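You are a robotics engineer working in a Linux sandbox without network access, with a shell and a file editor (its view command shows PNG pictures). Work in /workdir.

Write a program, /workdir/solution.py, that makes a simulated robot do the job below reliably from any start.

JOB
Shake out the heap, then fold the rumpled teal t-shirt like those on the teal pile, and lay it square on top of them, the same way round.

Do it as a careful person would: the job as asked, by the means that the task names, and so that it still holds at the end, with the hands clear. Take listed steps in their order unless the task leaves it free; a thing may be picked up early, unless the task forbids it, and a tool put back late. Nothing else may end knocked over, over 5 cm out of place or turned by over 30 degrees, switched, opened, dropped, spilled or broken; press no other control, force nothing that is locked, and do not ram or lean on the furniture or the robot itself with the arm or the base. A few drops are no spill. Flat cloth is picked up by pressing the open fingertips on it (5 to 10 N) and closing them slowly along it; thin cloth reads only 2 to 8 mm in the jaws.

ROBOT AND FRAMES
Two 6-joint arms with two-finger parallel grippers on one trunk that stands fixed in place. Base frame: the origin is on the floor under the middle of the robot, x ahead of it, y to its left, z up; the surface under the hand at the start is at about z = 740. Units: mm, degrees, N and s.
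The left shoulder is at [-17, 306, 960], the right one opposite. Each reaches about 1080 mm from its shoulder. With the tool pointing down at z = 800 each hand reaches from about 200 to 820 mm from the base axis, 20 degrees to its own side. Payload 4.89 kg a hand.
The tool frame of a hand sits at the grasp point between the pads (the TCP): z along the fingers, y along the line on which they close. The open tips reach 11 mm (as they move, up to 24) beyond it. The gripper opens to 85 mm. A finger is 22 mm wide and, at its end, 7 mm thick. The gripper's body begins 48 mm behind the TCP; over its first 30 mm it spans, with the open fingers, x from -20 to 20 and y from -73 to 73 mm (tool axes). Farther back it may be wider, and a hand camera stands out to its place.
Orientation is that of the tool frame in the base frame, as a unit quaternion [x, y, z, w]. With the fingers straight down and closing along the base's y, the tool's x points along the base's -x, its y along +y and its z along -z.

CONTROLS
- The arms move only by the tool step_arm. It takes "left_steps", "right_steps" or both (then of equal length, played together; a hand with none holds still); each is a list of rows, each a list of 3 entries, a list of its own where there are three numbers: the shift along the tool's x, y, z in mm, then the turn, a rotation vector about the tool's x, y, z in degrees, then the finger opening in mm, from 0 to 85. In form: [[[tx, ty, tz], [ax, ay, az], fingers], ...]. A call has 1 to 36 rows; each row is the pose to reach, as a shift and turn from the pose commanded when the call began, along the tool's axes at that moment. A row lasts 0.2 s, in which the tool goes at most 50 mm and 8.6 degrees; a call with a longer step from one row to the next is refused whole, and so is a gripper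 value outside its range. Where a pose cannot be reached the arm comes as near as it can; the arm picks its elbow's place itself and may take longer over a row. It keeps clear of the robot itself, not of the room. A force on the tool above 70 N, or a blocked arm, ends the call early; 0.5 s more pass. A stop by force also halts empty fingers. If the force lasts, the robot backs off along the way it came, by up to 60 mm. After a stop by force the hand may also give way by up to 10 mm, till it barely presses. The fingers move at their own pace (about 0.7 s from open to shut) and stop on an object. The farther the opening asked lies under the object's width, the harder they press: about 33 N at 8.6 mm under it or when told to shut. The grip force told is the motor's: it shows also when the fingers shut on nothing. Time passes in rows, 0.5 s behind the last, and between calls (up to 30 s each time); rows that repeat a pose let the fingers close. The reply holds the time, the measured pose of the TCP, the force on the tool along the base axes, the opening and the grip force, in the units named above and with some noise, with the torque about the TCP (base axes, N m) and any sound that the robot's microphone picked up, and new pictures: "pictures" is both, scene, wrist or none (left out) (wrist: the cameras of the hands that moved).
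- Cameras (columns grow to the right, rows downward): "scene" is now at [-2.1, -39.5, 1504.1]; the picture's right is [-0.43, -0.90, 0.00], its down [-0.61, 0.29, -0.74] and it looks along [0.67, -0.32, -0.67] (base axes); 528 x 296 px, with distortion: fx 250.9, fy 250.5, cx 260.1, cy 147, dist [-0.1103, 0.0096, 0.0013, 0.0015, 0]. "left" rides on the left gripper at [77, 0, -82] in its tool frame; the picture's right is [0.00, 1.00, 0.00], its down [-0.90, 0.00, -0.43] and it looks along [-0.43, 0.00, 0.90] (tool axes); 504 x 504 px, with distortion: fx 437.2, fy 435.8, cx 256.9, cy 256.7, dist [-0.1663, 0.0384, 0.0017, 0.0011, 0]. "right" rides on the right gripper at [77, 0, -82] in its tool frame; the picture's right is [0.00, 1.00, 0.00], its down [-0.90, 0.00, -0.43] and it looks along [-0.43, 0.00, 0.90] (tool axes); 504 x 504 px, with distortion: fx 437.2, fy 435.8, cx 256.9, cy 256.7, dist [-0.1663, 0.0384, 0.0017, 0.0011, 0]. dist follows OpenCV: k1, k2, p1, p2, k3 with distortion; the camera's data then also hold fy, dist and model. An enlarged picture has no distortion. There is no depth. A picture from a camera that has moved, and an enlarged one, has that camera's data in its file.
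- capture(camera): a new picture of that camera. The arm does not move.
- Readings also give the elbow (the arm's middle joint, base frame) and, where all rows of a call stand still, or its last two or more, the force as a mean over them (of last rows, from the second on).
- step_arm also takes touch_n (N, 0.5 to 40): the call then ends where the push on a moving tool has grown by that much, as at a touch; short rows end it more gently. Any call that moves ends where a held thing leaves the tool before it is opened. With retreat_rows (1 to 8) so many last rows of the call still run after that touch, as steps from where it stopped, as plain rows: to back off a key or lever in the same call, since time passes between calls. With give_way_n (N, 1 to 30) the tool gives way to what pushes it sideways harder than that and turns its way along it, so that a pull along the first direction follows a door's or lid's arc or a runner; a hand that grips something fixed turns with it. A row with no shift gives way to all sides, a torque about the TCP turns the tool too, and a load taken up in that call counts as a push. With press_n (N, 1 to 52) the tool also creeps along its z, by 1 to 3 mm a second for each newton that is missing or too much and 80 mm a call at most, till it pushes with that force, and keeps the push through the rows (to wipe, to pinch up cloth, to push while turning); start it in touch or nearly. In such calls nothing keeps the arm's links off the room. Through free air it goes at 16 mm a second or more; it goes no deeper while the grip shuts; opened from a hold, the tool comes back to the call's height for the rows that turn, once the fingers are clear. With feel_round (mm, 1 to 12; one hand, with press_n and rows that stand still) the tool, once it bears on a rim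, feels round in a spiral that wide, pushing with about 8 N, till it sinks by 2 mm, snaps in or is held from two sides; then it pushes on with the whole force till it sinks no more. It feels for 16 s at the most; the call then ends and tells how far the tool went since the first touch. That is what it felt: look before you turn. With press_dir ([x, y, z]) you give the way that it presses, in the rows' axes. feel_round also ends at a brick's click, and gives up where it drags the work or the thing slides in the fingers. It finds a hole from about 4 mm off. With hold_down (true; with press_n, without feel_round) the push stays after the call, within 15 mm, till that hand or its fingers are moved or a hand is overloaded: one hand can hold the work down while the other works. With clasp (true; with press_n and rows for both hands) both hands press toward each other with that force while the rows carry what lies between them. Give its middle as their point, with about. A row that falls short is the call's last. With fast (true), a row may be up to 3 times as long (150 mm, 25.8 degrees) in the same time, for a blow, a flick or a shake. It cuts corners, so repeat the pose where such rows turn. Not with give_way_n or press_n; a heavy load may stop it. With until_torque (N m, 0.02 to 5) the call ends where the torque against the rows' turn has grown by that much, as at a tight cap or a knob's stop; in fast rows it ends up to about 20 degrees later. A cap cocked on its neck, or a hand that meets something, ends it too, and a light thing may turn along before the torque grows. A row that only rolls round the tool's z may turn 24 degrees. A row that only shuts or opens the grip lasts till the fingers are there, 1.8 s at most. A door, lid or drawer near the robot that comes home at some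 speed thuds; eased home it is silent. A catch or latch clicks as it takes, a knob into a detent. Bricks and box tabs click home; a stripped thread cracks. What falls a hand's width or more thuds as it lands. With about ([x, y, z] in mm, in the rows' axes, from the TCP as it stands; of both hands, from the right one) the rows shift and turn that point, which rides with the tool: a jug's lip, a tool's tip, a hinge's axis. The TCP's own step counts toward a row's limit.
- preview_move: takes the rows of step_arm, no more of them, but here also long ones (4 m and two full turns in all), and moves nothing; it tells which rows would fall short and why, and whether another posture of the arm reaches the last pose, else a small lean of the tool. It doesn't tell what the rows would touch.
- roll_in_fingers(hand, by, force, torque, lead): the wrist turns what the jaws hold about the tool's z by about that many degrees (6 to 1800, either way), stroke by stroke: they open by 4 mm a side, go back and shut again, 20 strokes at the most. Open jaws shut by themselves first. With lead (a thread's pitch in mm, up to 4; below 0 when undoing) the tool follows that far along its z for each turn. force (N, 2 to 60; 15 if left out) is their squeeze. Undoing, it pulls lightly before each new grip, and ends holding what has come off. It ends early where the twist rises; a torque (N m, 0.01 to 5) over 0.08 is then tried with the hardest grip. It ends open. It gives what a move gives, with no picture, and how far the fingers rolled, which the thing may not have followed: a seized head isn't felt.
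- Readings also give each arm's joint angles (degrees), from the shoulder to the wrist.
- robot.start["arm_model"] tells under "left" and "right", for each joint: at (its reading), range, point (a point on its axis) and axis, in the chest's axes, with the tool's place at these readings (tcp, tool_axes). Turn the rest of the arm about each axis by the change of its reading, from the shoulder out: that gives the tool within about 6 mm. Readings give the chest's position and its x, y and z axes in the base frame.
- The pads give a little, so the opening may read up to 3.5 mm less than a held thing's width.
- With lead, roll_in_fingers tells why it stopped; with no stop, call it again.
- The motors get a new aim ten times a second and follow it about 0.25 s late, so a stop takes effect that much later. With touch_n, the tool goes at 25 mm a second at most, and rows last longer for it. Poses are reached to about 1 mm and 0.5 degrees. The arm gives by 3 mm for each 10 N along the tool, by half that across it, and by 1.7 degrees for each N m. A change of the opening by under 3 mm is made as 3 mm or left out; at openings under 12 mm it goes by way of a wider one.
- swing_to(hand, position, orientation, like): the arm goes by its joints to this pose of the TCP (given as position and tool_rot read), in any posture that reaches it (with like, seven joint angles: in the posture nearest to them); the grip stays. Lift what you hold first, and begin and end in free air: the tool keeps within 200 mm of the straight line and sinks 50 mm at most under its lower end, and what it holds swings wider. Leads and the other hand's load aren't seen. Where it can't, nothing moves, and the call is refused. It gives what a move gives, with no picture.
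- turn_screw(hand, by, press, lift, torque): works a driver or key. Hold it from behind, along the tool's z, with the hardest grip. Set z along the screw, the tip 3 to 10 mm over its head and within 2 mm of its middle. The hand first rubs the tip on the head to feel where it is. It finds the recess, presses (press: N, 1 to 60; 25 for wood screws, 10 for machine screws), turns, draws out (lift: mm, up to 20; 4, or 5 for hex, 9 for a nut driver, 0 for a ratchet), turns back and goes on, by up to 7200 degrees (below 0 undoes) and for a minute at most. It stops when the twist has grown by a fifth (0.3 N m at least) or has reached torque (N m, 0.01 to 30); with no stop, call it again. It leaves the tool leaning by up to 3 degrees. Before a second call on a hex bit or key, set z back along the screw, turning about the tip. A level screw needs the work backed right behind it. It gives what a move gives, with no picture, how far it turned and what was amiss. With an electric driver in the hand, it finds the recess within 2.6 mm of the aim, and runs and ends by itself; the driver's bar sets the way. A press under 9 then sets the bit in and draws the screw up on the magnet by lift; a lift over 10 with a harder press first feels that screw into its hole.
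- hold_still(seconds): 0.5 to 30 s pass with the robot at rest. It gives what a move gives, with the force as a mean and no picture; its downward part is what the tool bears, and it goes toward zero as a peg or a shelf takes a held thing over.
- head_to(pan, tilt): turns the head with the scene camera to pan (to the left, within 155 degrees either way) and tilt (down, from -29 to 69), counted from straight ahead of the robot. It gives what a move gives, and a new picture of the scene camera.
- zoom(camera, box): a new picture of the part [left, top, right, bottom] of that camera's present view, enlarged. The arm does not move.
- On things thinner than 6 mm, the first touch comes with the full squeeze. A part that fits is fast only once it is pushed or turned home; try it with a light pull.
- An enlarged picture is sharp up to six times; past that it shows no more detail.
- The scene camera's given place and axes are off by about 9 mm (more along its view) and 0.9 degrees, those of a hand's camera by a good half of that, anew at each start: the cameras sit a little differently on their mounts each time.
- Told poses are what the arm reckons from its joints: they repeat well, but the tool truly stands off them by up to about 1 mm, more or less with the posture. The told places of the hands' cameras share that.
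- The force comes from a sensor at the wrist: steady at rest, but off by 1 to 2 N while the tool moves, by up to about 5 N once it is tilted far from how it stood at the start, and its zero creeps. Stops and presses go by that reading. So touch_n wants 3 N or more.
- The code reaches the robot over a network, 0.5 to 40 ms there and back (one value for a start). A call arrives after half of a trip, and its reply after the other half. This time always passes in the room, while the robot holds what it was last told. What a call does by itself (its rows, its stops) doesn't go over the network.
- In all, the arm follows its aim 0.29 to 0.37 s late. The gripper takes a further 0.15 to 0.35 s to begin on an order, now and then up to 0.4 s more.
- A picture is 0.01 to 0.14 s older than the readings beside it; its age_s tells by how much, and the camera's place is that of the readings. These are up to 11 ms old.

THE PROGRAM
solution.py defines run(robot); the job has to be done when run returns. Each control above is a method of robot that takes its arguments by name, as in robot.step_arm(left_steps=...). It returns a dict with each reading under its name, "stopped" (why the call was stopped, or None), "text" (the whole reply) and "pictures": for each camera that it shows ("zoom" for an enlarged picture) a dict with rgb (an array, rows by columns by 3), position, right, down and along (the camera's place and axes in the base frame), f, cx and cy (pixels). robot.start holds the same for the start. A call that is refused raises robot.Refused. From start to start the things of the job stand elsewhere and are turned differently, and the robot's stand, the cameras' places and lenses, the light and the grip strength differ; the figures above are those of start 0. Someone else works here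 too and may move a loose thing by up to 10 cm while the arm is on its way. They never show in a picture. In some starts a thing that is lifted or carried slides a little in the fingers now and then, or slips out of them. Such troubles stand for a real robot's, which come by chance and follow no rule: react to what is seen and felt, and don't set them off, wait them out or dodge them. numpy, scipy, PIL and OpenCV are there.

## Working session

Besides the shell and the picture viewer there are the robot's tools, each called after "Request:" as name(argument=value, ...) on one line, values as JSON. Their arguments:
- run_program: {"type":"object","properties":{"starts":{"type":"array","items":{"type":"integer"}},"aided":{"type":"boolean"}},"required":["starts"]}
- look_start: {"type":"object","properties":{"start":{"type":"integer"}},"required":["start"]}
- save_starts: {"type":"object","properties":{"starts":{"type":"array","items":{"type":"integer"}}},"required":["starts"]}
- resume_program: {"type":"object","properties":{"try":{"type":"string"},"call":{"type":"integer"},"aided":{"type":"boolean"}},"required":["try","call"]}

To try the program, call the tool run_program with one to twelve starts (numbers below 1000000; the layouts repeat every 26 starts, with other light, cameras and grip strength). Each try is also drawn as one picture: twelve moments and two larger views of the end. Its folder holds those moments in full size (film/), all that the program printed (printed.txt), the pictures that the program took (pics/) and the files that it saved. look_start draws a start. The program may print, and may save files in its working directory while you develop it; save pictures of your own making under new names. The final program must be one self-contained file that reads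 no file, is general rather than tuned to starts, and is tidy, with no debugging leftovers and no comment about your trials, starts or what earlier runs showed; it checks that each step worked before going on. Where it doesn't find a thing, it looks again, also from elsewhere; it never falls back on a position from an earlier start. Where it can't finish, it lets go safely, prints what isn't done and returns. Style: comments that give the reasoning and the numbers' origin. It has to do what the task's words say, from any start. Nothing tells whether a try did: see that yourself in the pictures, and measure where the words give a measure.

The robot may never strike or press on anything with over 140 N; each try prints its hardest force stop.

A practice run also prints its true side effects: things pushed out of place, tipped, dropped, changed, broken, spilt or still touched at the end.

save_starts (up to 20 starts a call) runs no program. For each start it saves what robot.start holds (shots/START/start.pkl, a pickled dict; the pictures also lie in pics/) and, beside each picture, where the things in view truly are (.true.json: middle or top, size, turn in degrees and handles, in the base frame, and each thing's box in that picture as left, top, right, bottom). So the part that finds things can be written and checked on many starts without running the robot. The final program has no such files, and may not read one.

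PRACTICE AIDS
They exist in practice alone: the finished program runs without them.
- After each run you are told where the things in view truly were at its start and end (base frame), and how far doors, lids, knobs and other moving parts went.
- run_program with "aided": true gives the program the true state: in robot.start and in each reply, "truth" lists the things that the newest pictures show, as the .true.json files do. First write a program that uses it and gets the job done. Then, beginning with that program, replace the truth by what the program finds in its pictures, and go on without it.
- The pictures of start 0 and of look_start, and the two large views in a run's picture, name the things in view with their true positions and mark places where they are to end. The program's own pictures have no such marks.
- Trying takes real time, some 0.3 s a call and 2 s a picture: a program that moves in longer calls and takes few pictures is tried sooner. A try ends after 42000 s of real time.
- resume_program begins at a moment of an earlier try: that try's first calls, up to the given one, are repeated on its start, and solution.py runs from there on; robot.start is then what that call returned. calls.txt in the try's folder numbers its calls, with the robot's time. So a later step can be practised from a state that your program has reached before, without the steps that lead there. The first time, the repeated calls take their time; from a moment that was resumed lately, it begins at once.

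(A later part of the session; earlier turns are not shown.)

```bash
cd /workdir; cat dev/p1_vision.py
```

```text
"""Shake out a rumpled t-shirt, fold it like those on the pile and lay it on top of them.

Plan
  1. Take the heap by two corners, pull it taut, shake it and lay it down: the hem comes free.
  2. Take the hem by its corners and lay the shirt out on its face, collar toward the robot.
  3. Fold both sides in to the width of the pile, then the hem up to the shoulders.
  4. Take the packet by its fold and draw it onto the pile, which turns the collar side up.
Each step begins with a look at what the last one left. Units: mm, degrees, N; base frame.
"""
import cv2
import numpy as np
from scipy.optimize import least_squares
from scipy.spatial.transform import Rotation as Rot

HANDS = ('left', 'right')
SIDE = {'left': 1, 'right': -1}          # sign of y on each hand's side
UP = np.array([0.0, 0.0, 1.0])

# The work place, measured in the scene camera's picture: a table in the corner of a room.
TABLE = 740.0
TABLE_AREA = (190, 890, -890, 590)       # x from, x to (back wall), y from, y to (left wall)

# The garment, measured lying flat.
SHIRT_WIDTH = 320.0
SHIRT_LENGTH = 428.0                     # hem to collar
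ARMPIT = 255.0                           # from the hem
CUFF_SPAN = 480.0


class Setback(Exception):
    """A step did not work; the shirt has to be looked at afresh."""


def unit(degrees):
    return np.array([np.cos(np.radians(degrees)), np.sin(np.radians(degrees))])


def bearing(v):
    return float(np.degrees(np.arctan2(v[1], v[0])))


def wrap(degrees):
    return (degrees + 180) % 360 - 180


def leftward(v):
    return np.array([-v[1], v[0]])


# ------------------------------------------------------------------------------------ seeing

class Camera:
    """One picture with its lens and its pose, corrected by the mount's error if that is known."""

    def __init__(self, pic, mount=None, clear_rows=None):
        self.rgb = pic['rgb']
        self.lens = np.array([[pic['f'], 0, pic['cx']], [0, pic.get('fy', pic['f']), pic['cy']], [0, 0, 1]])
        self.dist = np.array(pic.get('dist', [0] * 5), float)
        self.axes = np.array([pic['right'], pic['down'], pic['along']], float).T
        self.place = np.array(pic['position'], float)
        self.rows = clear_rows or len(self.rgb)      # below these, a hand camera sees its fingers
        if mount is not None:
            self.place = self.place + self.axes @ mount[:3]
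            self.axes = self.axes @ Rot.from_rotvec(mount[3:], degrees=True).as_matrix()

    def pixels(self, points):
        """Columns and rows of base points; off the picture for those behind or far aside."""
        q = (points - self.place) @ self.axes
        x, y = q[..., 0] / np.maximum(q[..., 2], 1), q[..., 1] / np.maximum(q[..., 2], 1)
        k1, k2, p1, p2, _ = self.dist
        r2 = x * x + y * y
        gain = 1 + k1 * r2 + k2 * r2 * r2
        u = self.lens[0, 2] + self.lens[0, 0] * (x * gain + 2 * p1 * x * y + p2 * (r2 + 2 * x * x))
        v = self.lens[1, 2] + self.lens[1, 1] * (y * gain + 2 * p2 * x * y + p1 * (r2 + 2 * y * y))
        return np.where(r2 < 2.5, u, -9).astype(np.float32), np.where(r2 < 2.5, v, -9).astype(np.float32)

    def slopes(self, pixels):
        """Right and down per unit of depth for these pixels, free of distortion."""
        return cv2.undistortPoints(np.asarray(pixels, float).reshape(-1, 1, 2), self.lens, self.dist)[:, 0]

    def behind(self, points, z):
        """Where the lines of sight through these points meet the level z."""
        d = points - self.place
        return (self.place + d * (z - self.place[2]) / d[..., 2:])[..., :2]


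def tealness(rgb):
    """Green over red, which shade hardly changes: 0.3 to 0.45 on the cloth, about 0 on the table."""
    rgb = rgb.astype(np.float32)
    return (rgb[..., 1] - rgb[..., 0]) / (rgb[..., 1] + rgb[..., 0] + 10)


TEAL = 0.14                              # under half way: the cloth pales at its rounded edges

# Innermost and topmost point of either open fingertip in a hand camera's axes, from the gripper's size.
FINGERTIPS = np.array([[-43.3, 36, 120.6], [-46, 21.2, 112.4], [43.3, 36, 120.6], [46, 21.2, 112.4]])
MOUNT_PLAY = np.array([3, 3, 5, 0.35, 0.35, 0.35])   # how far off a hand camera is said to sit
PIXEL = 0.0023                           # one pixel of a hand camera as a slope


def see_fingertips(pic):
    """The slopes at which the open fingertips show, and the rows above them; None if unclear."""
    cam = Camera(pic)
    rgb = cv2.GaussianBlur(cam.rgb, (0, 0), 0.8)
    light = rgb.max(axis=2)
    dark = (light < 0.5 * np.median(light[200:290])) & (tealness(rgb) < TEAL)
    dark[:290] = False                   # the tips show at about row 335, give or take 35
    labels = cv2.connectedComponents(cv2.morphologyEx(dark.astype(np.uint8), cv2.MORPH_OPEN, np.ones((5, 5))))[1]
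    seen, top = [], len(rgb)
    for side, corner in ((-1, labels[440:, :60]), (1, labels[440:, -60:])):
        if not corner.any():
            return None
        rows, cols = np.nonzero(labels == np.bincount(corner[corner > 0]).argmax())
        slopes = cam.slopes(np.c_[cols, rows])
        seen += [side * np.sort(side * slopes[:, 0])[7], np.sort(slopes[:, 1])[5]]
        top = min(top, rows.min())
    return np.array(seen), int(top) - 6


def mount_misfit(mount, seen):
    """How badly a mount error (shift, turn) explains the fingertips, and how unlikely it is."""
    q = (FINGERTIPS - mount[:3]) @ Rot.from_rotvec(mount[3:], degrees=True).as_matrix()
    expected = np.array([q[0, 0], q[1, 1], q[2, 0], q[3, 1]]) / q[:, 2]
    return np.r_[(expected - seen) / (1.5 * PIXEL), mount / MOUNT_PLAY]


class Shape:
    """A patch of teal seen from above: its outline (anticlockwise, a point each mm) and its print."""

    def __init__(self, outline, print_points, whole):
        self.outline = outline
        self.print = print_points        # one point for each square mm of the white print
        self.whole = whole               # False if it runs out of the pictures
        moments = cv2.moments(outline.astype(np.float32))
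        self.area = moments['m00']
        self.middle = np.array([moments['m10'], moments['m01']]) / self.area

    def bend(self, reach):
        """At each point: the inner angle between chords of that reach, and the way inward."""
        ahead = np.roll(self.outline, -reach, axis=0) - self.outline
        back = np.roll(self.outline, reach, axis=0) - self.outline
        start = np.degrees(np.arctan2(ahead[:, 1], ahead[:, 0]))
        inner = (np.degrees(np.arctan2(back[:, 1], back[:, 0])) - start) % 360
        return inner, wrap(start + inner / 2)

    def corners(self, widest=130):
        """Corners as dicts: index, place, way inward, angle, and angle at the very tip."""
        inner, inward = self.bend(22)
        tip, _ = self.bend(7)
        both = inner + tip
        best = np.min([np.roll(both, k) for k in range(-20, 21)], axis=0)
        return [dict(index=i, place=self.outline[i], inward=inward[i], angle=inner[i], tip=tip[i])
                for i in np.nonzero((both == best) & (inner < widest))[0]]


def top_view(cams, area, z, hide=None):
    """A map of area = (x from, to, y from, to) at the level z, a pixel to the mm, and what of it was seen.

    Each spot is read from the camera that looks down on it most steeply. hide lists the corners
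    of something solid, the pile, whose picture is greyed out.
    """
    xs, ys = np.arange(area[0], area[1], dtype=np.float32), np.arange(area[2], area[3], dtype=np.float32)
    grid = np.dstack([*np.meshgrid(xs, ys), np.full((len(ys), len(xs)), z, np.float32)])
    rgb, steepest = np.zeros(grid.shape, np.float32), np.zeros(grid.shape[:2])
    for cam in cams:
        u, v = cam.pixels(grid)
        steep = (cam.place[2] - z) / np.linalg.norm(grid - cam.place, axis=2)
        use = (u > 1) & (u < cam.rgb.shape[1] - 2) & (v > 1) & (v < cam.rows - 2) & (steep > steepest)
        view = cv2.GaussianBlur(cv2.remap(cam.rgb, u, v, cv2.INTER_LINEAR, borderMode=cv2.BORDER_REPLICATE), (0, 0), 1)
        if hide is not None:
            cv2.fillConvexPoly(view, cv2.convexHull((cam.behind(hide, z) - [xs[0], ys[0]]).astype(np.int32)), (0, 0, 0))
        rgb[use], steepest[use] = view[use], steep[use]
    return rgb, steepest > 0


def shapes(cams, area, z, hide=None, least=2500):
    """The teal patches in a top view that cover at least so many square mm, the largest first."""
    rgb, seen = top_view(cams, area, z, hide)
    teal, light = tealness(rgb), rgb[..., 0]
    blue = (rgb[..., 2] - rgb[..., 1]) / (rgb[..., 2] + rgb[..., 1] + 1)
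    origin = np.array([area[0], area[2]], float)
    unseen = cv2.erode(seen.astype(np.uint8), np.ones((5, 5)), borderValue=0) == 0
    mask = cv2.morphologyEx((teal > TEAL).astype(np.uint8), cv2.MORPH_OPEN, np.ones((3, 3)))
    mask = cv2.morphologyEx(mask, cv2.MORPH_CLOSE, np.ones((5, 5)))
    found = []
    for contour in cv2.findContours(mask, cv2.RETR_EXTERNAL, cv2.CHAIN_APPROX_NONE)[0]:
        if cv2.contourArea(contour) < least:
            continue
        inside = cv2.drawContours(np.zeros_like(mask), [contour], 0, 1, -1) > 0
        if np.median((teal - blue)[inside]) < 0.18:  # the cloth gives 0.23 or more, the robot's blue caps 0.15 at most
            continue
        points = contour[:, 0].astype(float)
        if cv2.contourArea(contour, oriented=True) < 0:
            points = points[::-1]
        points = np.mean([np.roll(points, k, axis=0) for k in range(-2, 3)], axis=0)
        run = np.r_[0, np.cumsum(np.linalg.norm(np.diff(points, axis=0), axis=1))]
        outline = np.c_[[np.interp(np.arange(run[-1]), run, points[:, k]) for k in (0, 1)]].T + origin
        white = inside & (teal < TEAL) & (light > 2 * np.median(light[inside]))
        white &= cv2.erode(inside.astype(np.uint8), np.ones((7, 7))) > 0
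        found.append(Shape(outline, np.argwhere(white)[:, ::-1] + origin, not (inside & unseen).any()))
    return sorted(found, key=lambda shape: -shape.area)


def shift_of(shape, cam, xy, z, hide, reach=20):
    """How far the shape's outline near xy lies from where it was, as a close view shows it.

    Also gives the part of the view that even then does not match. Along a straight edge nothing
    can be told, so a shift costs a little.
    """
    x, y = np.round(xy).astype(int)
    rgb, seen = top_view([cam], (x - 90, x + 91, y - 90, y + 91), z, hide)
    now = np.where(tealness(rgb) > TEAL, 1, -1) * seen
    then = np.full((181 + 2 * reach,) * 2, -1, np.float32)
    cv2.fillPoly(then, [np.round(shape.outline - [x - 90 - reach, y - 90 - reach]).astype(np.int32)], 1)
    wrong = (seen.sum() - cv2.matchTemplate(then, now.astype(np.float32), cv2.TM_CCORR)) / 2
    shifts = reach - np.indices(wrong.shape)[::-1].reshape(2, -1).T
    best = np.argmin(wrong.ravel() + 1.5 * (shifts ** 2).sum(axis=1))
    return shifts[best].astype(float), wrong.ravel()[best] / max(seen.sum(), 1)


def around(xy, half):
    """The part of the table within half a side of xy (a little more where cloth stands up before a wall)."""
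    return (int(max(xy[0] - half, TABLE_AREA[0] - 20)), int(min(xy[0] + half, TABLE_AREA[1] + 40)),
            int(max(xy[1] - half, TABLE_AREA[2])), int(min(xy[1] + half, TABLE_AREA[3] + 20)))


class Frame:
    """Axes on the table that lie along a garment: (s, w) = toward the collar, to the left of that."""

    def __init__(self, origin, along):
        self.origin = np.asarray(origin, float)
        self.along = along / np.linalg.norm(along)
        self.across = leftward(self.along)

    def of(self, xy):
        return (np.asarray(xy) - self.origin) @ np.c_[self.along, self.across]

    def at(self, s, w):
        return self.origin + s * self.along + w * self.across


def line_fit(points):
    """Slope and offset of w over s, fitted once more without the worst fifth (puckers, stray corners)."""
    fit = np.polyfit(*points.T, 1)
    off = np.abs(np.polyval(fit, points[:, 0]) - points[:, 1])
    return np.polyfit(*points[off <= np.percentile(off, 80)].T, 1)


class Oblong:
    """A folded garment's outline as an oblong: a frame at its middle, its length and its width."""

    def __init__(self, shape, along):
        frame = Frame(shape.middle, along)
        for _ in range(3):               # turn the frame till both long edges lie evenly about it
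            p = frame.of(shape.outline)
            low, high = p[:, 0].min(), p[:, 0].max()
            flanks = p[(p[:, 0] > low + 25) & (p[:, 0] < high - 45)]     # the shoulders slope over 45 mm
            left, right = line_fit(flanks[flanks[:, 1] > 0]), line_fit(flanks[flanks[:, 1] < 0])
            slope, offset = (left + right) / 2
            frame = Frame(frame.at((low + high) / 2, offset), frame.along + slope * frame.across)
        p = frame.of(shape.outline)
        self.shape, self.frame = shape, frame
        self.length, self.width = np.ptp(p[:, 0]), left[1] - right[1]
        self.taper = (left[0] - right[0]) * self.length      # wider at the collar by so much
        self.overhang = np.abs(p[:, 1]).max() - self.width / 2
        self.fill = shape.area / (self.length * self.width)

    def end(self, sign, w):
        """s of the outline at the collar end (+1) or the other one (-1), at about w."""
        p = self.frame.of(self.shape.outline)
        p = p[sign * p[:, 0] > 0]
        return float(np.median(p[np.argsort(np.abs(p[:, 1] - w))[:20], 0]))

    def __str__(self):
        return '%.0f x %.0f mm at (%.0f, %.0f), turned %.1f, taper %.0f, overhang %.0f, fill %.2f' % (
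            self.width, self.length, *self.frame.origin, bearing(self.frame.along), self.taper, self.overhang, self.fill)


def find_hem(shape):
    """The two corners of the hem, in the outline's order, or None.

    The hem is the one straight edge of the body's width from which two straight sides run off at
    right angles; at the top the sleeves spoil that.
    """
    best, count = None, len(shape.outline)
    corners = shape.corners(135)
    for a in corners:
        for b in corners:
            chord = b['place'] - a['place']
            width, between = np.linalg.norm(chord), (b['index'] - a['index']) % count
            if not 0.82 * SHIRT_WIDTH < width < 1.1 * SHIRT_WIDTH or between > 1.25 * SHIRT_WIDTH:
                continue
            p = Frame(a['place'], chord).of(np.roll(shape.outline, -a['index'], axis=0))
            sides = p[-130], p[(between + 130) % count] - [width, 0]     # half way up to the armpits
            if min(side[1] for side in sides) < 95:
                continue
            flaw = np.abs(p[:between, 1]).max() + sum(abs(side[0]) for side in sides) / 4 + abs(width - SHIRT_WIDTH) / 3
            if flaw < 55 and (best is None or flaw < best[0]):
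                best = flaw, a, b
    return best and best[1:]


class Spread:
    """The shirt lying open: its frame from the middle of the hem, its measures and the corners to fold by."""

    def __init__(self, shape, hem):
        self.shape = shape
        start = (hem[0]['place'] + hem[1]['place']) / 2
        frame = Frame(start, leftward(hem[1]['place'] - hem[0]['place']))
        p = frame.of(shape.outline)
        self.length = p[:, 0].max()
        # The collar stands 20 mm proud of the shoulders; the axis runs through its middle.
        collar = p[p[:, 0] > self.length - 16, 1]
        self.collar_width = np.ptp(collar)
        self.skew = (collar.min() + collar.max()) / 2
        body = p[(p[:, 0] > 40) & (p[:, 0] < 0.8 * ARMPIT)]
        left, right = line_fit(body[body[:, 1] > 0]), line_fit(body[body[:, 1] < 0])
        self.width = np.polyval(left - right, ARMPIT / 2)
        foot = frame.at(0, (left + right)[1] / 2)
        self.frame = Frame(foot, frame.at(self.length, self.skew) - foot)
        self.hem = {1: hem[0], -1: hem[1]}
        self.cuff = {side: outermost(shape, self.frame, side) for side in (1, -1)}
        self.sleeve = {side: side * self.frame.of(self.cuff[side]['place'])[1] - self.width / 2 for side in (1, -1)}

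    def __str__(self):
        return '%.0f x %.0f mm, sleeves %.0f and %.0f, collar %.0f wide and %.0f aside, area %.0f, print %d' % (
            self.width, self.length, self.sleeve[1], self.sleeve[-1], self.collar_width, self.skew,
            self.shape.area / 100, len(self.shape.print))


def outermost(shape, frame, side):
    """The tip of the sleeve on that side, as a corner."""
    p = frame.of(shape.outline)
    i = np.argmax(np.where(p[:, 0] > ARMPIT + 25, side * p[:, 1], -np.inf))
    return dict(index=i, place=shape.outline[i], inward=shape.bend(22)[1][i])
```

```bash
cd /workdir; cat dev/p2_motion.py
```

```text
# ------------------------------------------------------------------------------------ moving

TIP = 24.0                               # nearly shut, the fingers end this far beyond the TCP
SHOULDER = {'left': np.array([60.0, 420, 960]), 'right': np.array([60.0, -420, 960])}   # on the first axes
ARM_SPAN = 805.0                         # upper arm and forearm are 817 long (the arm model), less a reserve


class Pose:
    """Where the fingertips are, how the hand is turned, and its opening.

    yaw is the way that the hand's camera faces (the fingers close across it); lean is the level
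    way in which the fingers point, as long as they are degrees off the vertical. A pose is one
    vector, so that poses can be blended without the wrist taking a short cut over its limit.
    """

    def __init__(self, tip, yaw, lean=(0, 0), jaw=0):
        self.v = np.array([*tip, yaw, *lean, jaw], float)
        self.tip, self.lean = self.v[:3], self.v[4:6]
        self.yaw, self.jaw = self.v[3], self.v[6]

    def but(self, xy=None, z=None, yaw=None, lean=None, jaw=None):
        return Pose([*(self.tip[:2] if xy is None else xy), self.tip[2] if z is None else z],
                    self.yaw if yaw is None else yaw, self.lean if lean is None else lean,
                    self.jaw if jaw is None else jaw)

    def raised(self, by):
        return self.but(z=self.tip[2] + by)

    def toward(self, other, part):
        v = self.v + part * (other.v - self.v)
        return Pose(v[:3], v[3], v[4:6], other.jaw)

    def rot(self):
        return (Rot.from_rotvec([self.lean[1], -self.lean[0], 0], degrees=True)
                * Rot.from_euler('z', self.yaw, degrees=True) * Rot.from_quat([0, 1, 0, 0]))

    def tcp(self):
        return self.tip - TIP * self.rot().apply(UP)


def heading(hand, xy):
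    return bearing(np.asarray(xy)[:2] - SHOULDER[hand][:2])


def wrist_point(hand, pose):
    """The end of the forearm. From the arm model: the wrist's middle lies 242 mm behind the TCP,
    134 mm inward of the arm's plane and 100 mm beyond the forearm's end."""
    along = pose.rot().apply(UP)
    middle = pose.tcp() - 242 * along - SHOULDER[hand]
    turn = bearing(middle) + SIDE[hand] * np.degrees(np.arcsin(min(1, 134 / np.hypot(*middle[:2]))))
    normal = np.r_[leftward(unit(turn)), 0]
    link = np.cross(along, normal)
    end = middle - 100 * link / np.linalg.norm(link)
    return SHOULDER[hand] + end - normal * (end @ normal)


def in_reach(hand, pose):
    """True if the arm gets there with its wrist (60 mm in radius) and hand (up to 70) clear of the walls."""
    end = wrist_point(hand, pose)
    middle = pose.tcp() - 242 * pose.rot().apply(UP)
    camera = pose.tcp() + pose.rot().apply([77, 0, -82])
    return (np.linalg.norm(end - SHOULDER[hand]) < ARM_SPAN and np.hypot(*(middle - SHOULDER[hand])[:2]) > 255
            and abs(pose.yaw - heading(hand, end)) < 165 and end[1] < TABLE_AREA[3] - 65
            and max(middle[0] + 65, pose.tip[0] + 50, camera[0] + 30) < TABLE_AREA[1]
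            and max(middle[1] + 65, pose.tip[1] + 50, camera[1] + 30) < TABLE_AREA[3])


def reaching(hand, pose):
    """The pose, with the fingers pointed away from the shoulder or toward it as far as the arm's reach asks."""
    outward = unit(heading(hand, pose.tip))
    for _ in range(20):
        if np.linalg.norm(wrist_point(hand, pose) - SHOULDER[hand]) > ARM_SPAN:
            pose = pose.but(lean=pose.lean + 2 * outward)
        elif np.hypot(*(pose.tcp() - 242 * pose.rot().apply(UP) - SHOULDER[hand])[:2]) < 255:
            pose = pose.but(lean=pose.lean - 2 * outward)
    return pose


class Arms:
    """Moves the hands through poses given in the base frame."""

    def __init__(self, robot):
        self.robot = robot
        self.reply = robot.start
        self.pose = {}
        for hand in HANDS:
            opening = self.reply[hand + '_opening']
            self.pose[hand] = self.measured(hand, heading(hand, self.reply[hand + '_position']),
                                            min(opening, 85) if opening > 15 else 0)

    def measured(self, hand, near_yaw, jaw):
        rot = Rot.from_quat(self.reply[hand + '_tool_rot'])
        along = rot.apply(UP)
        lean = np.degrees(np.arccos(np.clip(-along[2], -1, 1))) * unit(bearing(along))
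        yaw = bearing((Rot.from_rotvec([-lean[1], lean[0], 0], degrees=True) * rot).apply([-1, 0, 0]))
        return Pose(self.reply[hand + '_position'] + TIP * along, near_yaw + wrap(yaw - near_yaw), lean, jaw)

    def opening(self, hand):
        return self.reply[hand + '_opening']

    def play(self, rows, look=False, **options):
        """Runs one pose a row for each hand given. Raises Setback if they don't get there."""
        count = len(next(iter(rows.values())))
        for first in range(0, count, 36):
            call = dict(options)
            for hand, poses in rows.items():
                back, tcp = self.pose[hand].rot().inv(), self.pose[hand].tcp()
                call[hand + '_steps'] = [[back.apply(p.tcp() - tcp).tolist(), (back * p.rot()).as_rotvec(degrees=True).tolist(),
                                          float(p.jaw)] for p in poses[first:first + 36]]
            if look and first + 36 >= count:
                call['pictures'] = 'wrist'
            self.reply = self.robot.step_arm(**call)
            short = False
            for hand, poses in rows.items():
                aim = poses[first:first + 36][-1]
                jaw = self.pose[hand].jaw if self.reply['stopped'] else aim.jaw
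                got = self.measured(hand, aim.yaw, jaw)
                off = np.linalg.norm(got.tip - aim.tip)
                if 'press_n' in options:             # the aim now lies deeper: 3 mm for 10 N
                    self.pose[hand] = aim.but(z=got.tip[2] - 0.3 * max(0, self.reply[hand + '_ft_force'][2]))
                else:
                    self.pose[hand] = got if self.reply['stopped'] or off > 12 else aim
                    short |= off > 12
            if self.reply['stopped'] and 'touch_n' in options:
                return
            if short and not self.reply['stopped']: note('SHORT', self.reply['text'][:300]); short = False  # DEBUG
            if self.reply['stopped'] or short:
                raise Setback(self.reply['stopped'] or 'an arm fell short')

    def move(self, paths, stride=47.0, look=False, **options):
        """Goes through each hand's poses in straight lines, the hands in step, stride mm a row at most."""
        paths = {hand: path if isinstance(path, list) else [path] for hand, path in paths.items()}
        rows, at = {hand: [] for hand in paths}, dict(self.pose)
        for goals in zip(*paths.values()):
            count = 1
            for hand, goal in zip(paths, goals):
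                turn = abs(goal.yaw - at[hand].yaw), np.linalg.norm(goal.lean - at[hand].lean)
                count = max(count, np.linalg.norm(goal.tip - at[hand].tip) / stride, np.hypot(*turn) / 8)
            count = int(np.ceil(count))
            for hand, goal in zip(paths, goals):
                rows[hand] += [at[hand].toward(goal, (k + 1) / count) for k in range(count)]
                at[hand] = goal
        if look:                         # a picture may be 0.14 s old: be at rest by then
            for hand in paths:
                rows[hand].append(at[hand])
        self.play(rows, look, **options)
```

```bash
cd /workdir; cat dev/p3_job.py
```

```text
# ------------------------------------------------------------------------------------ the job

SURVEY_HEIGHT = 350.0                    # of the tips: the cameras are then 430 up and together see the whole shirt
HOVER = 75.0                             # of the tips, for a close look before a pinch
PINCH_JAW = 24.0                         # gathers one small ridge, and leaves only a small pucker
PINCH_INSET = 13.0                       # from a right-angled corner: both open fingertips stand on cloth
PINCH_FORCE = 6.0
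HEM_LINE = 765.0                         # x of the hem when laid out: as far as both hands reach well


class Job:
    def __init__(self, robot):
        self.robot = robot
        self.arms = Arms(robot)
        self.table = TABLE
        self.mount = {hand: np.zeros(6) for hand in HANDS}
        self.clear_rows = {hand: 295 for hand in HANDS}
        self.fingertips = {}
        self.pile = None                 # an Oblong
        self.pile_top = None
        self.lane = 150.0                # y of the middle of the shirt when laid out

    # ---- looking

    def hand_camera(self, hand):
        return Camera(self.arms.reply['pictures'][hand], self.mount[hand], self.clear_rows[hand])

    def pile_block(self, margin):
        """The corners of the pile, widened by a margin."""
        pile = self.pile
        return np.array([[*pile.frame.at(s * (pile.length / 2 + margin), w * (pile.width / 2 + margin)), z]
                         for s in (-1, 1) for w in (-1, 1) for z in (self.table, self.pile_top + 3)])

    def over(self, xy, yaw, ahead, z):
        """The pose at height z from which xy lies so far ahead of the camera, which rides 77 mm behind the tips."""
        return Pose([*(xy - (ahead - 77) * unit(yaw)), z], yaw, jaw=PINCH_JAW)

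    def scene_shapes(self, z, hide=None):
        pic = self.robot.zoom(camera='scene', box=[70, 50, 470, 275])['pictures']['zoom']
        return shapes([Camera(pic)], (TABLE_AREA[0], TABLE_AREA[1] + 100, *TABLE_AREA[2:]), z, hide)

    def stand_clear(self, look=False):
        """Both hands high and to the sides, where neither arm hides the table from the head."""
        self.arms.move({'left': Pose([450, 300, 1050], 0, jaw=85), 'right': Pose([450, -400, 1100], 0, jaw=85)}, look=look)

    def get_ready(self):
        self.robot.head_to(pan=0, tilt=50)
        for x in (450, 520, 600):        # the fingertips show best before the bare table
            self.arms.move({'left': Pose([x, 250, 1020], 0, jaw=85), 'right': Pose([x, -560, 1020], 0, jaw=85)}, look=True)
            for hand in set(HANDS) - set(self.fingertips):
                found = see_fingertips(self.arms.reply['pictures'][hand])
                fit = found and least_squares(mount_misfit, np.zeros(6), args=(found[0],))
                if fit and fit.cost < 15:
                    self.fingertips[hand], self.clear_rows[hand] = found
                    self.mount[hand] = fit.x
            if len(self.fingertips) == 2:
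                break

    def find_pile(self):
        """Finds the pile from the head, then measures it with the right hand's camera.

        Its print, seen from several sides, also gives its height and the last of the cameras' errors.
        """
        self.stand_clear()
        rough_top = self.table + 50      # a board and two folded shirts; only a first guess
        printed = [s for s in self.scene_shapes(rough_top) if len(s.print) > 300]
        if not printed:
            raise Setback('the pile is not in sight')
        pile = max(printed, key=lambda s: s.area / np.prod(cv2.minAreaRect(s.outline.astype(np.float32))[1]))
        mark = pile.print.mean(axis=0)
        views = []
        for hand, yaw, ahead, height in (('right', 0, 115, 295), ('right', 90, 60, 295), ('right', 90, 170, 295), ('left', -65, 150, 230)):
            pose = self.over(mark, yaw, ahead, rough_top + height)
            if hand == 'left':
                self.arms.move({'right': Pose([430, -680, 1050], 60, jaw=PINCH_JAW), 'left': Pose([420, 50, 1020], yaw, jaw=PINCH_JAW)})
            if in_reach(hand, pose):
                self.arms.move({hand: pose}, look=True)
                views.append((hand, self.arms.reply['pictures'][hand]))
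        self.arms.move({'left': Pose([450, 100, 1000], -45, jaw=PINCH_JAW)})
        self.pile_top = self.calibrate(views, mark, rough_top)
        self.measure_pile([Camera(pic, self.mount[hand], self.clear_rows[hand]) for hand, pic in views if hand == 'right'], mark)

    def calibrate(self, views, mark, z):
        """Fits both mounts and the print's place to all views of the print; returns its height."""
        cams = [Camera(pic, self.mount[hand], self.clear_rows[hand]) for hand, pic in views]
        x, y = mark.astype(int)
        patch = tealness(top_view(cams[:1], (x - 45, x + 46, y - 45, y + 46), z)[0])
        sights = []
        for cam, (hand, pic) in zip(cams, views):
            match = cv2.matchTemplate(tealness(top_view([cam], (x - 75, x + 76, y - 75, y + 76), z)[0]), patch, cv2.TM_CCOEFF_NORMED)
            _, quality, _, shift = cv2.minMaxLoc(cv2.resize(match, None, fx=5, fy=5, interpolation=cv2.INTER_CUBIC))
            if quality > 0.6:
                q = (np.r_[(np.array(shift) - 2) / 5 - 30 + [x, y], z] - cam.place) @ cam.axes
                sights.append((hand, pic, q[:2] / q[2]))
        if len(sights) < 3:
            raise Setback('the print on the pile could not be followed from view to view')

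        def misfit(v):
            mounts = dict(zip(HANDS, v[:12].reshape(2, 6)))
            parts = [mount_misfit(mounts[h], self.fingertips[h]) if h in self.fingertips else mounts[h] / MOUNT_PLAY for h in HANDS]
            for hand, pic, slopes in sights:
                cam = Camera(pic, mounts[hand])
                q = (v[12:] - cam.place) @ cam.axes
                parts.append((q[:2] / q[2] - slopes) / PIXEL)
            return np.concatenate(parts)

        fit = least_squares(misfit, np.r_[self.mount['left'], self.mount['right'], x, y, z])
        note('calibrate', len(sights), fit.cost, fit.x.round(1))
        if fit.cost > 25:
            raise Setback('the views of the pile disagree')
        self.mount = dict(zip(HANDS, fit.x[:12].reshape(2, 6)))
        return fit.x[14]

    def measure_pile(self, cams, near):
        found = [s for s in shapes(cams, around(near, 220), self.pile_top - 8) if s.whole and len(s.print) > 300]
        if not found:
            raise Setback('the pile is not wholly in view')
        shape = min(found, key=lambda s: np.linalg.norm(s.middle - near))
        box = cv2.boxPoints(cv2.minAreaRect(shape.outline.astype(np.float32)))
        pile = Oblong(shape, max(box[1] - box[0], box[2] - box[1], key=np.linalg.norm).astype(float))
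        # The print is on the chest, some 25 mm off the middle and away from the collar.
        if pile.frame.of(shape.print)[:, 0].mean() > 0:
            pile = Oblong(shape, -pile.frame.along)
        self.pile = pile
        note('pile', pile, self.pile_top, 'print', pile.frame.of(shape.print).mean(axis=0), np.percentile(pile.frame.of(shape.print), [1, 99], axis=0).ravel())
        # The right sleeve is to lie 25 mm clear of the pile, the left hand to keep off the wall.
        self.lane = float(np.clip(self.pile_block(20)[:, 1].max() + CUFF_SPAN / 2, 100, 160))

    def shirt_in(self, cams, near, half=330, z=3):
        found = shapes(cams, around(near, half), self.table + z, self.pile_block(8))
        return found[0] if found else None

    def survey_poses(self, xy):
        return {hand: self.over(xy, -90 * SIDE[hand], 240, self.table + SURVEY_HEIGHT) for hand in HANDS}

    def survey(self, xy, z=3):
        """The shirt about xy, each half seen from above by one hand."""
        self.arms.move(self.survey_poses(xy), look=True)
        shape = self.shirt_in([self.hand_camera(hand) for hand in HANDS], xy, z=z)
        debug_view(self, shape, xy)
        if shape is None:
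            raise Setback('the shirt is not where it was laid')
        if not shape.whole: note('NOT WHOLE')
        return shape

    # ---- taking hold and letting go

    def pinch_pose(self, hand, xy, yaw, z=0.0, either_way=True):
        """The pose that sets both fingertips down at xy, leaning no more than the arm's reach asks."""
        yaws = [heading(hand, xy) + wrap(y - heading(hand, xy)) for y in ((yaw, yaw + 180) if either_way else (yaw,))]
        for tilt in range(0, 37, 4):
            for y in yaws:
                for lean in (tilt, -tilt):
                    # A leaning finger, 22 mm wide, stands on the edge that is nearer the wrist.
                    pose = Pose([*(xy + np.clip(lean / 2, -5, 5) * unit(y)), self.table + z + 11 * np.sin(np.radians(tilt))],
                                y, lean * unit(y), PINCH_JAW)
                    if in_reach(hand, pose) and in_reach(hand, pose.raised(HOVER)):
                        return pose
        return None

    def corner_pose(self, hand, corner, yaw=None):
        xy = corner['place'] + PINCH_INSET * unit(corner['inward'])
        return self.pinch_pose(hand, xy, corner['inward'] if yaw is None else yaw)

    def take_corners(self, corners, yaws=None, cruise=0.0):
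        """Pinches up a corner with each hand given; returns where the corners were at a close look."""
        yaws = yaws or {}
        poses = {hand: self.corner_pose(hand, corner, yaws.get(hand)) for hand, corner in corners.items()}
        if None in poses.values():
            raise Setback('a corner is out of reach')
        self.arms.move({hand: [pose.raised(max(cruise, HOVER)), pose.raised(HOVER)] for hand, pose in poses.items()}, look=True)
        corners = dict(corners)
        for hand, corner in corners.items():
            near = [c for s in shapes([self.hand_camera(hand)], around(corner['place'], 70), self.table + 3, self.pile_block(8), 400)
                    for c in s.corners(150)
                    if np.linalg.norm(c['place'] - corner['place']) < 22 and abs(wrap(c['inward'] - corner['inward'])) < 50]
            if not near:
                note('no corner for', hand)
                continue
            found = min(near, key=lambda c: np.linalg.norm(c['place'] - corner['place']))
            note('corner', hand, corner['place'].round(), (found['place'] - corner['place']).round(1))
            corners[hand] = dict(corner, place=found['place'])
            poses[hand] = poses[hand].but(xy=poses[hand].tip[:2] + found['place'] - corner['place'])
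        self.pinch(poses, 2)
        return corners

    def pinch(self, poses, thickness, jaw=PINCH_JAW, least=0.5):
        """Sets the open fingertips on cloth of that thickness, presses, and shuts them along it."""
        arms = self.arms
        force = V.get('force', PINCH_FORCE)
        todo = dict(poses)
        for attempt in range(3):
            arms.move({hand: [pose.but(jaw=jaw).raised(thickness + 14), pose.but(jaw=jaw).raised(thickness + 1)] for hand, pose in todo.items()})
            jaws = [jaw] * 3 + (list(np.arange(jaw, 11, -V['step'])[1:]) if V.get('step') else []) + [0] * V.get('shut', 1)
            arms.play({hand: [arms.pose[hand].but(jaw=j) for j in jaws] for hand in todo}, press_n=force)
            state(self, 'pinched %d' % jaw)
            for _ in range(2):
                slack = [hand for hand in todo if arms.reply[hand + '_grasp_force'] < 14]
                if slack and V.get('bite'):
                    kind, wide = V['bite']
                    arms.play({hand: [arms.pose[hand].but(jaw=j) for j in (wide, 0)] for hand in slack}, **(dict(press_n=force) if kind == 'press' else {}))
                    state(self, 'bitten')
            todo = {hand: pose for hand, pose in todo.items() if arms.opening(hand) < least}
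            if not todo or (attempt and all(arms.opening(hand) > 1 for hand in todo)) or attempt == 2:
                break
            self.unpinch(todo, jaw)
            jaw, force = jaw + 6, 9
        self.check_hold(poses)

    def unpinch(self, hands, jaw):
        """A pinch in reverse: the fingertips press on the cloth and draw the ridge flat as they open."""
        arms = self.arms
        arms.play({hand: [arms.pose[hand]] * 3 + [arms.pose[hand].but(jaw=jaw)] for hand in hands}, press_n=V.get('unforce', 4))
        state(self, 'unpinched')
        arms.move({hand: [arms.pose[hand].raised(12), arms.pose[hand].raised(45)] for hand in hands})

    def take(self, shape, poses, thickness, jaw, least):
        """Pinches a flat shape at these poses, put right by a close look from 25 mm farther back."""
        self.arms.move({hand: pose.but(xy=pose.tip[:2] - 25 * unit(pose.yaw), jaw=jaw).raised(HOVER) for hand, pose in poses.items()}, look=True)
        poses = dict(poses)
        for hand, pose in poses.items():
            shift, wrong = shift_of(shape, self.hand_camera(hand), pose.tip[:2], self.table + thickness, self.pile_block(8))
            note('take', hand, pose.tip.round(), pose.lean.round(), shift, 100 * wrong)
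            poses[hand] = pose.but(xy=pose.tip[:2] + shift)
        self.pinch(poses, thickness, jaw, least)

    def check_hold(self, hands):
        for hand in hands:
            if self.arms.opening(hand) < 0.5:        # one ply reads 0.7 mm, empty jaws 0
                raise Setback('the %s hand holds no cloth' % hand)

    def let_go(self, hands, jaw=PINCH_JAW):
        """Opens, gives the fingers 0.8 s to do so, and lifts them out."""
        pose = self.arms.pose
        self.arms.move({hand: [pose[hand].but(jaw=jaw), pose[hand].but(jaw=jaw).raised(15), pose[hand].but(jaw=jaw).raised(60)] for hand in hands})

    # ---- shaking out

    def look_at_heap(self):
        self.stand_clear()
        found = self.scene_shapes(self.table + 25, self.pile_block(25))
        if not found:
            raise Setback('the shirt is not in sight')
        xy = found[0].middle
        self.arms.move({'right': self.over(xy, 0, 105, self.table + 345), 'left': Pose([480, 60, 950], -55, jaw=PINCH_JAW)}, look=True)
        shape = self.shirt_in([self.hand_camera('right')], xy)
        debug_view(self, shape, xy)
        if shape is None:
            raise Setback('the shirt is not where the head saw it')
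        return shape

    def choose_corners(self, shape):
        """Two sharp corners on opposite sides: cuffs or hem corners rather than the round ends of folds."""
        best = None
        corners = shape.corners()
        for a in corners:
            for b in corners:
                gap = a['place'] - b['place']
                if gap[1] < 0 or np.linalg.norm(gap) < 130:
                    continue
                worth = (np.linalg.norm(gap) + abs(wrap(a['inward'] - b['inward'])) / 2
                         - 4 * sum(max(0, c['tip'] - 124) for c in (a, b)))
                if best is None or worth > best[0]:
                    best = worth, {'left': a, 'right': b}
        if best is None:
            raise Setback('no two corners show')
        return best[1]

    def pair(self, x, z, span, lane=None):
        """Both hands upright and span apart across the lane, cameras outward."""
        lane = self.lane if lane is None else lane
        return {hand: Pose([x, lane + SIDE[hand] * span / 2, self.table + z], -90 * SIDE[hand]) for hand in HANDS}

    def follow(self, stages, **options):
        self.arms.move({hand: [stage[hand] for stage in stages] for hand in stages[0]}, **options)
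        self.check_hold(stages[0])

    def shake_out(self, shape):
        arms = self.arms
        self.take_corners(self.choose_corners(shape), cruise=130)
        span = np.linalg.norm(arms.pose['left'].tip - arms.pose['right'].tip)
        rise = {hand: arms.pose[hand].but(xy=arms.pose[hand].tip[:2] + [-30, 70], z=self.table + 130) for hand in HANDS}
        lane = 145.0
        self.follow([rise, self.pair(560, 440, V.get('span0', 440), lane)])
        self.follow([self.pair(560, 440, 560, lane)], stride=10, touch_n=3)
        span = arms.pose['left'].tip[1] - arms.pose['right'].tip[1] - 14
        state(self, 'taut')
        beats = [self.pair(560 + dx, 440 + dz, span, lane) for dx, dz in ((0, 0), (-55, 35), (45, -35), (-55, 35), (45, -35), (0, 0), (0, 0))]
        arms.play({hand: [beat[hand] for beat in beats] for hand in HANDS}, fast=True)
        self.follow([self.pair(x, z, span, lane) for x, z in ((390, 400), (410, 320), (700, 40), (740, 8))])
        self.let_go(HANDS)
        return self.survey(np.array([590, lane]))

    def lay_out(self, shape, hem):
        arms = self.arms
        ends = [c['place'] for c in hem]
        frame = Frame(np.mean(ends, axis=0), leftward(ends[1] - ends[0]))
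        half = np.linalg.norm(ends[1] - ends[0]) / 2
        mode, jaw = V.get('hem', 'H2'), V.get('hjaw', 38)
        s, w, yaw = {'H1': (17, half - jaw / 2 - 11, 0), 'H2': (jaw / 2 + 8, half - 15, 90), 'H3': (jaw / 3 + 10, half - jaw / 3 - 10, 45), 'H4': (17, 96, 0),
                     'H5': (jaw / 2 + 12, half - 35, 90)}[mode]
        poses = {hand: Pose([*frame.at(s, SIDE[hand] * w), self.table], bearing(frame.along) - yaw * SIDE[hand]) for hand in HANDS}
        self.take(shape, poses, 3, jaw, 1.8)
        span = np.linalg.norm(arms.pose['left'].tip - arms.pose['right'].tip) + V.get('hemspan', 0)
        def pair(x, z):
            return {hand: reaching(hand, pose.but(yaw=-yaw * SIDE[hand])) for hand, pose in self.pair(x, z, span).items()}
        self.follow([pair(650, 260), pair(745, 430)])
        debug_scene(self)
        path = V.get('hempath', ((745, 385), (640, 335), (360, 30), (310, 5)))
        self.follow([pair(x, z) for x, z in path])
        if V.get('hemlet', 'un') == 'un':
            self.unpinch(HANDS, jaw)
        else:
            self.let_go(HANDS, jaw)
        return self.survey(np.array([500, self.lane]))

    # ---- folding

    def sweep_off(self, way, length, jaw=20):
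        """Opens and leaves toward the fold, so that the trailing finger tips the ridge over."""
        pose = self.arms.pose
        self.arms.move({hand: [pose[hand].but(jaw=jaw), pose[hand].but(jaw=jaw).raised(2), pose[hand].but(jaw=jaw).raised(4),
                               reaching(hand, pose[hand].but(xy=pose[hand].tip[:2] + length * way, jaw=jaw).raised(6)),
                               reaching(hand, pose[hand].but(xy=pose[hand].tip[:2] + length * way, jaw=jaw).raised(60))] for hand in HANDS}, stride=25)

    def fold_side(self, shape, frame, side, crease):
        arms = self.arms
        jaw = V.get('sjaw', 44)
        p = frame.of(shape.outline)
        lane = p[np.abs(side * p[:, 1] - crease - 8) < jaw / 2, 0]
        hem, shoulder = lane[lane < 100].max(), lane[lane > 250].min()
        near, far = HANDS[::side]
        yaw = bearing(frame.along)
        poses = {near: Pose([*frame.at(hem + 15, side * crease), self.table], yaw),
                 far: self.pinch_pose(far, frame.at(shoulder - V.get('sinset', 13), side * crease), yaw, either_way=False)}
        self.take(shape, poses, 3, jaw, 1.8)
        start, inward = dict(arms.pose), -side * frame.across
        roll = V.get('roll', 0)

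        def at(u, h, part=0):
            return {hand: reaching(hand, start[hand].but(xy=start[hand].tip[:2] + u * inward, z=self.table + h,
                                                         lean=start[hand].lean + part * roll * inward * (hand == near or side < 0))) for hand in HANDS}
        up, down = V.get('spath', (((70, 80), (135, 140)), ((60, 52), (0, 7))))
        self.follow([at(u, h) for u, h in up], stride=40, look=True)
        debug_hands(self); debug_scene(self)
        self.follow([at(u, h, min(1, (k + 1) / 2)) for k, (u, h) in enumerate(down)], stride=V.get('sstride', 25), look=True)
        debug_hands(self)
        state(self, 'turned')
        self.sweep_off(-inward, V.get('sweep', 35))

    def fold_sides(self, spread):
        frame, half = spread.frame, 96
        middle = frame.at(spread.length / 2, 0)
        first = V.get('first', 1)
        self.fold_side(spread.shape, frame, first, half)
        shape = self.survey(middle)
        p = frame.of(shape.outline)
        body = p[(p[:, 0] > 40) & (p[:, 0] < 0.8 * ARMPIT)]
        edge = line_fit(p[(p[:, 0] > 40) & (p[:, 0] < spread.length - 60) & (first * p[:, 1] > 20)])
        other = line_fit(body[first * body[:, 1] < 0])
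        note('first fold', np.polyval(edge, [0, 200, 400]), 'max', (first * p[:, 1]).max(), 'other side', np.polyval(other, [0, 200]), 'print', frame.of(shape.print).mean(axis=0))
        # The second crease runs beside the first, as far from the middle of the print.
        axis = frame.of(shape.print).mean(axis=0)
        along = frame.along + edge[0] * frame.across
        frame = Frame(frame.at(0, axis[1] - edge[0] * axis[0]), along)
        self.fold_side(shape, frame, -first, half)
        strip = Oblong(self.survey(middle, 6), frame.along)
        note('strip', strip, frame.of(strip.frame.origin))
        debug_scene(self)
        return strip

    def put_on_pile(self, strip):
        arms, pile = self.arms, self.pile
        spread, jaw = V.get('spread', 66), V.get('pjaw', 56)
        frame = strip.frame
        upper = pile.length + 5
        poses = {hand: Pose([*frame.at(strip.length / 2 - upper, SIDE[hand] * spread), self.table], bearing(frame.along) - 90 * SIDE[hand]) for hand in HANDS}
        self.take(strip.shape, poses, 8, jaw, 3.5)
        start = dict(arms.pose)
        spread = np.linalg.norm(start['left'].tip - start['right'].tip) / 2
        hang = upper - jaw / 2
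        turn, far = bearing(pile.frame.along), pile.length / 2

        def at(s, h, pitch=0):
            return {hand: reaching(hand, Pose([*pile.frame.at(s, SIDE[hand] * spread), self.pile_top + h], turn - 90 * SIDE[hand], -pitch * pile.frame.along)) for hand in HANDS}

        def lift(s, h):
            return {hand: start[hand].but(xy=start[hand].tip[:2] + s * frame.along, z=self.table + h) for hand in HANDS}
        k = V.get('plift', 0.7)
        self.follow([lift(k * hang, hang), lift(k * hang, hang + 20)], look=True)
        state(self, 'lifted'); debug_scene(self); debug_hands(self)
        self.follow([at(far + 80, hang - 15)])
        debug_scene(self)
        pitch = V.get('pitch', 0)
        end = far - hang + V.get('pend', 0)
        path = V.get('ppath', ((1.3, 0.8), (1.05, 0.7), (0.75, 0.58), (0.45, 0.36), (0.15, 0.14)))
        stages = [at(end + a * hang, b * hang, pitch * np.clip(1.5 - 1.5 * a, 0, 1)) for a, b in path] + [at(end, V.get('ph', 16), pitch)]
        self.follow(stages, stride=30, look=True)
        state(self, 'laid'); debug_scene(self); debug_hands(self)
        self.sweep_off(-pile.frame.along, V.get('psweep', 40), 30)
        arms.move({'left': Pose([450, 50, 1000], -60, jaw=PINCH_JAW), 'right': self.over(pile.frame.origin, 90, 115, self.pile_top + 300)}, look=True)
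        found = shapes([self.hand_camera('right')], around(pile.frame.origin, 220), self.pile_top + 5)
        debug_view(self, found[0], pile.frame.origin, ['right'], self.pile_top + 15)
        note('stack', Oblong(found[0], pile.frame.along))
        self.stand_clear()
        debug_scene(self, np.r_[pile.frame.origin, 790], 55)
        state(self, 'end')

    def do(self):
        self.get_ready()
        self.find_pile()
        shape = self.shake_out(self.look_at_heap())
        state(self, 'laid')
        hem = find_hem(shape)
        if not hem:
            raise Setback('no hem')
        shape = self.lay_out(shape, hem)
        state(self, 'laid out')
        hem = find_hem(shape)
        if hem:
            spread = Spread(shape, hem)
        else:
            note('NO HEM')
            x = np.percentile(shape.outline[:, 0], 5)
            spread = Spread(shape, [dict(place=np.array([x, self.lane + k * 160])) for k in (1, -1)])
        note('spread', spread, spread.frame.origin, bearing(spread.frame.along), 'print', spread.frame.of(shape.print).mean(axis=0))
        strip = self.fold_sides(spread)
        state(self, 'strip')
        self.put_on_pile(strip)
```

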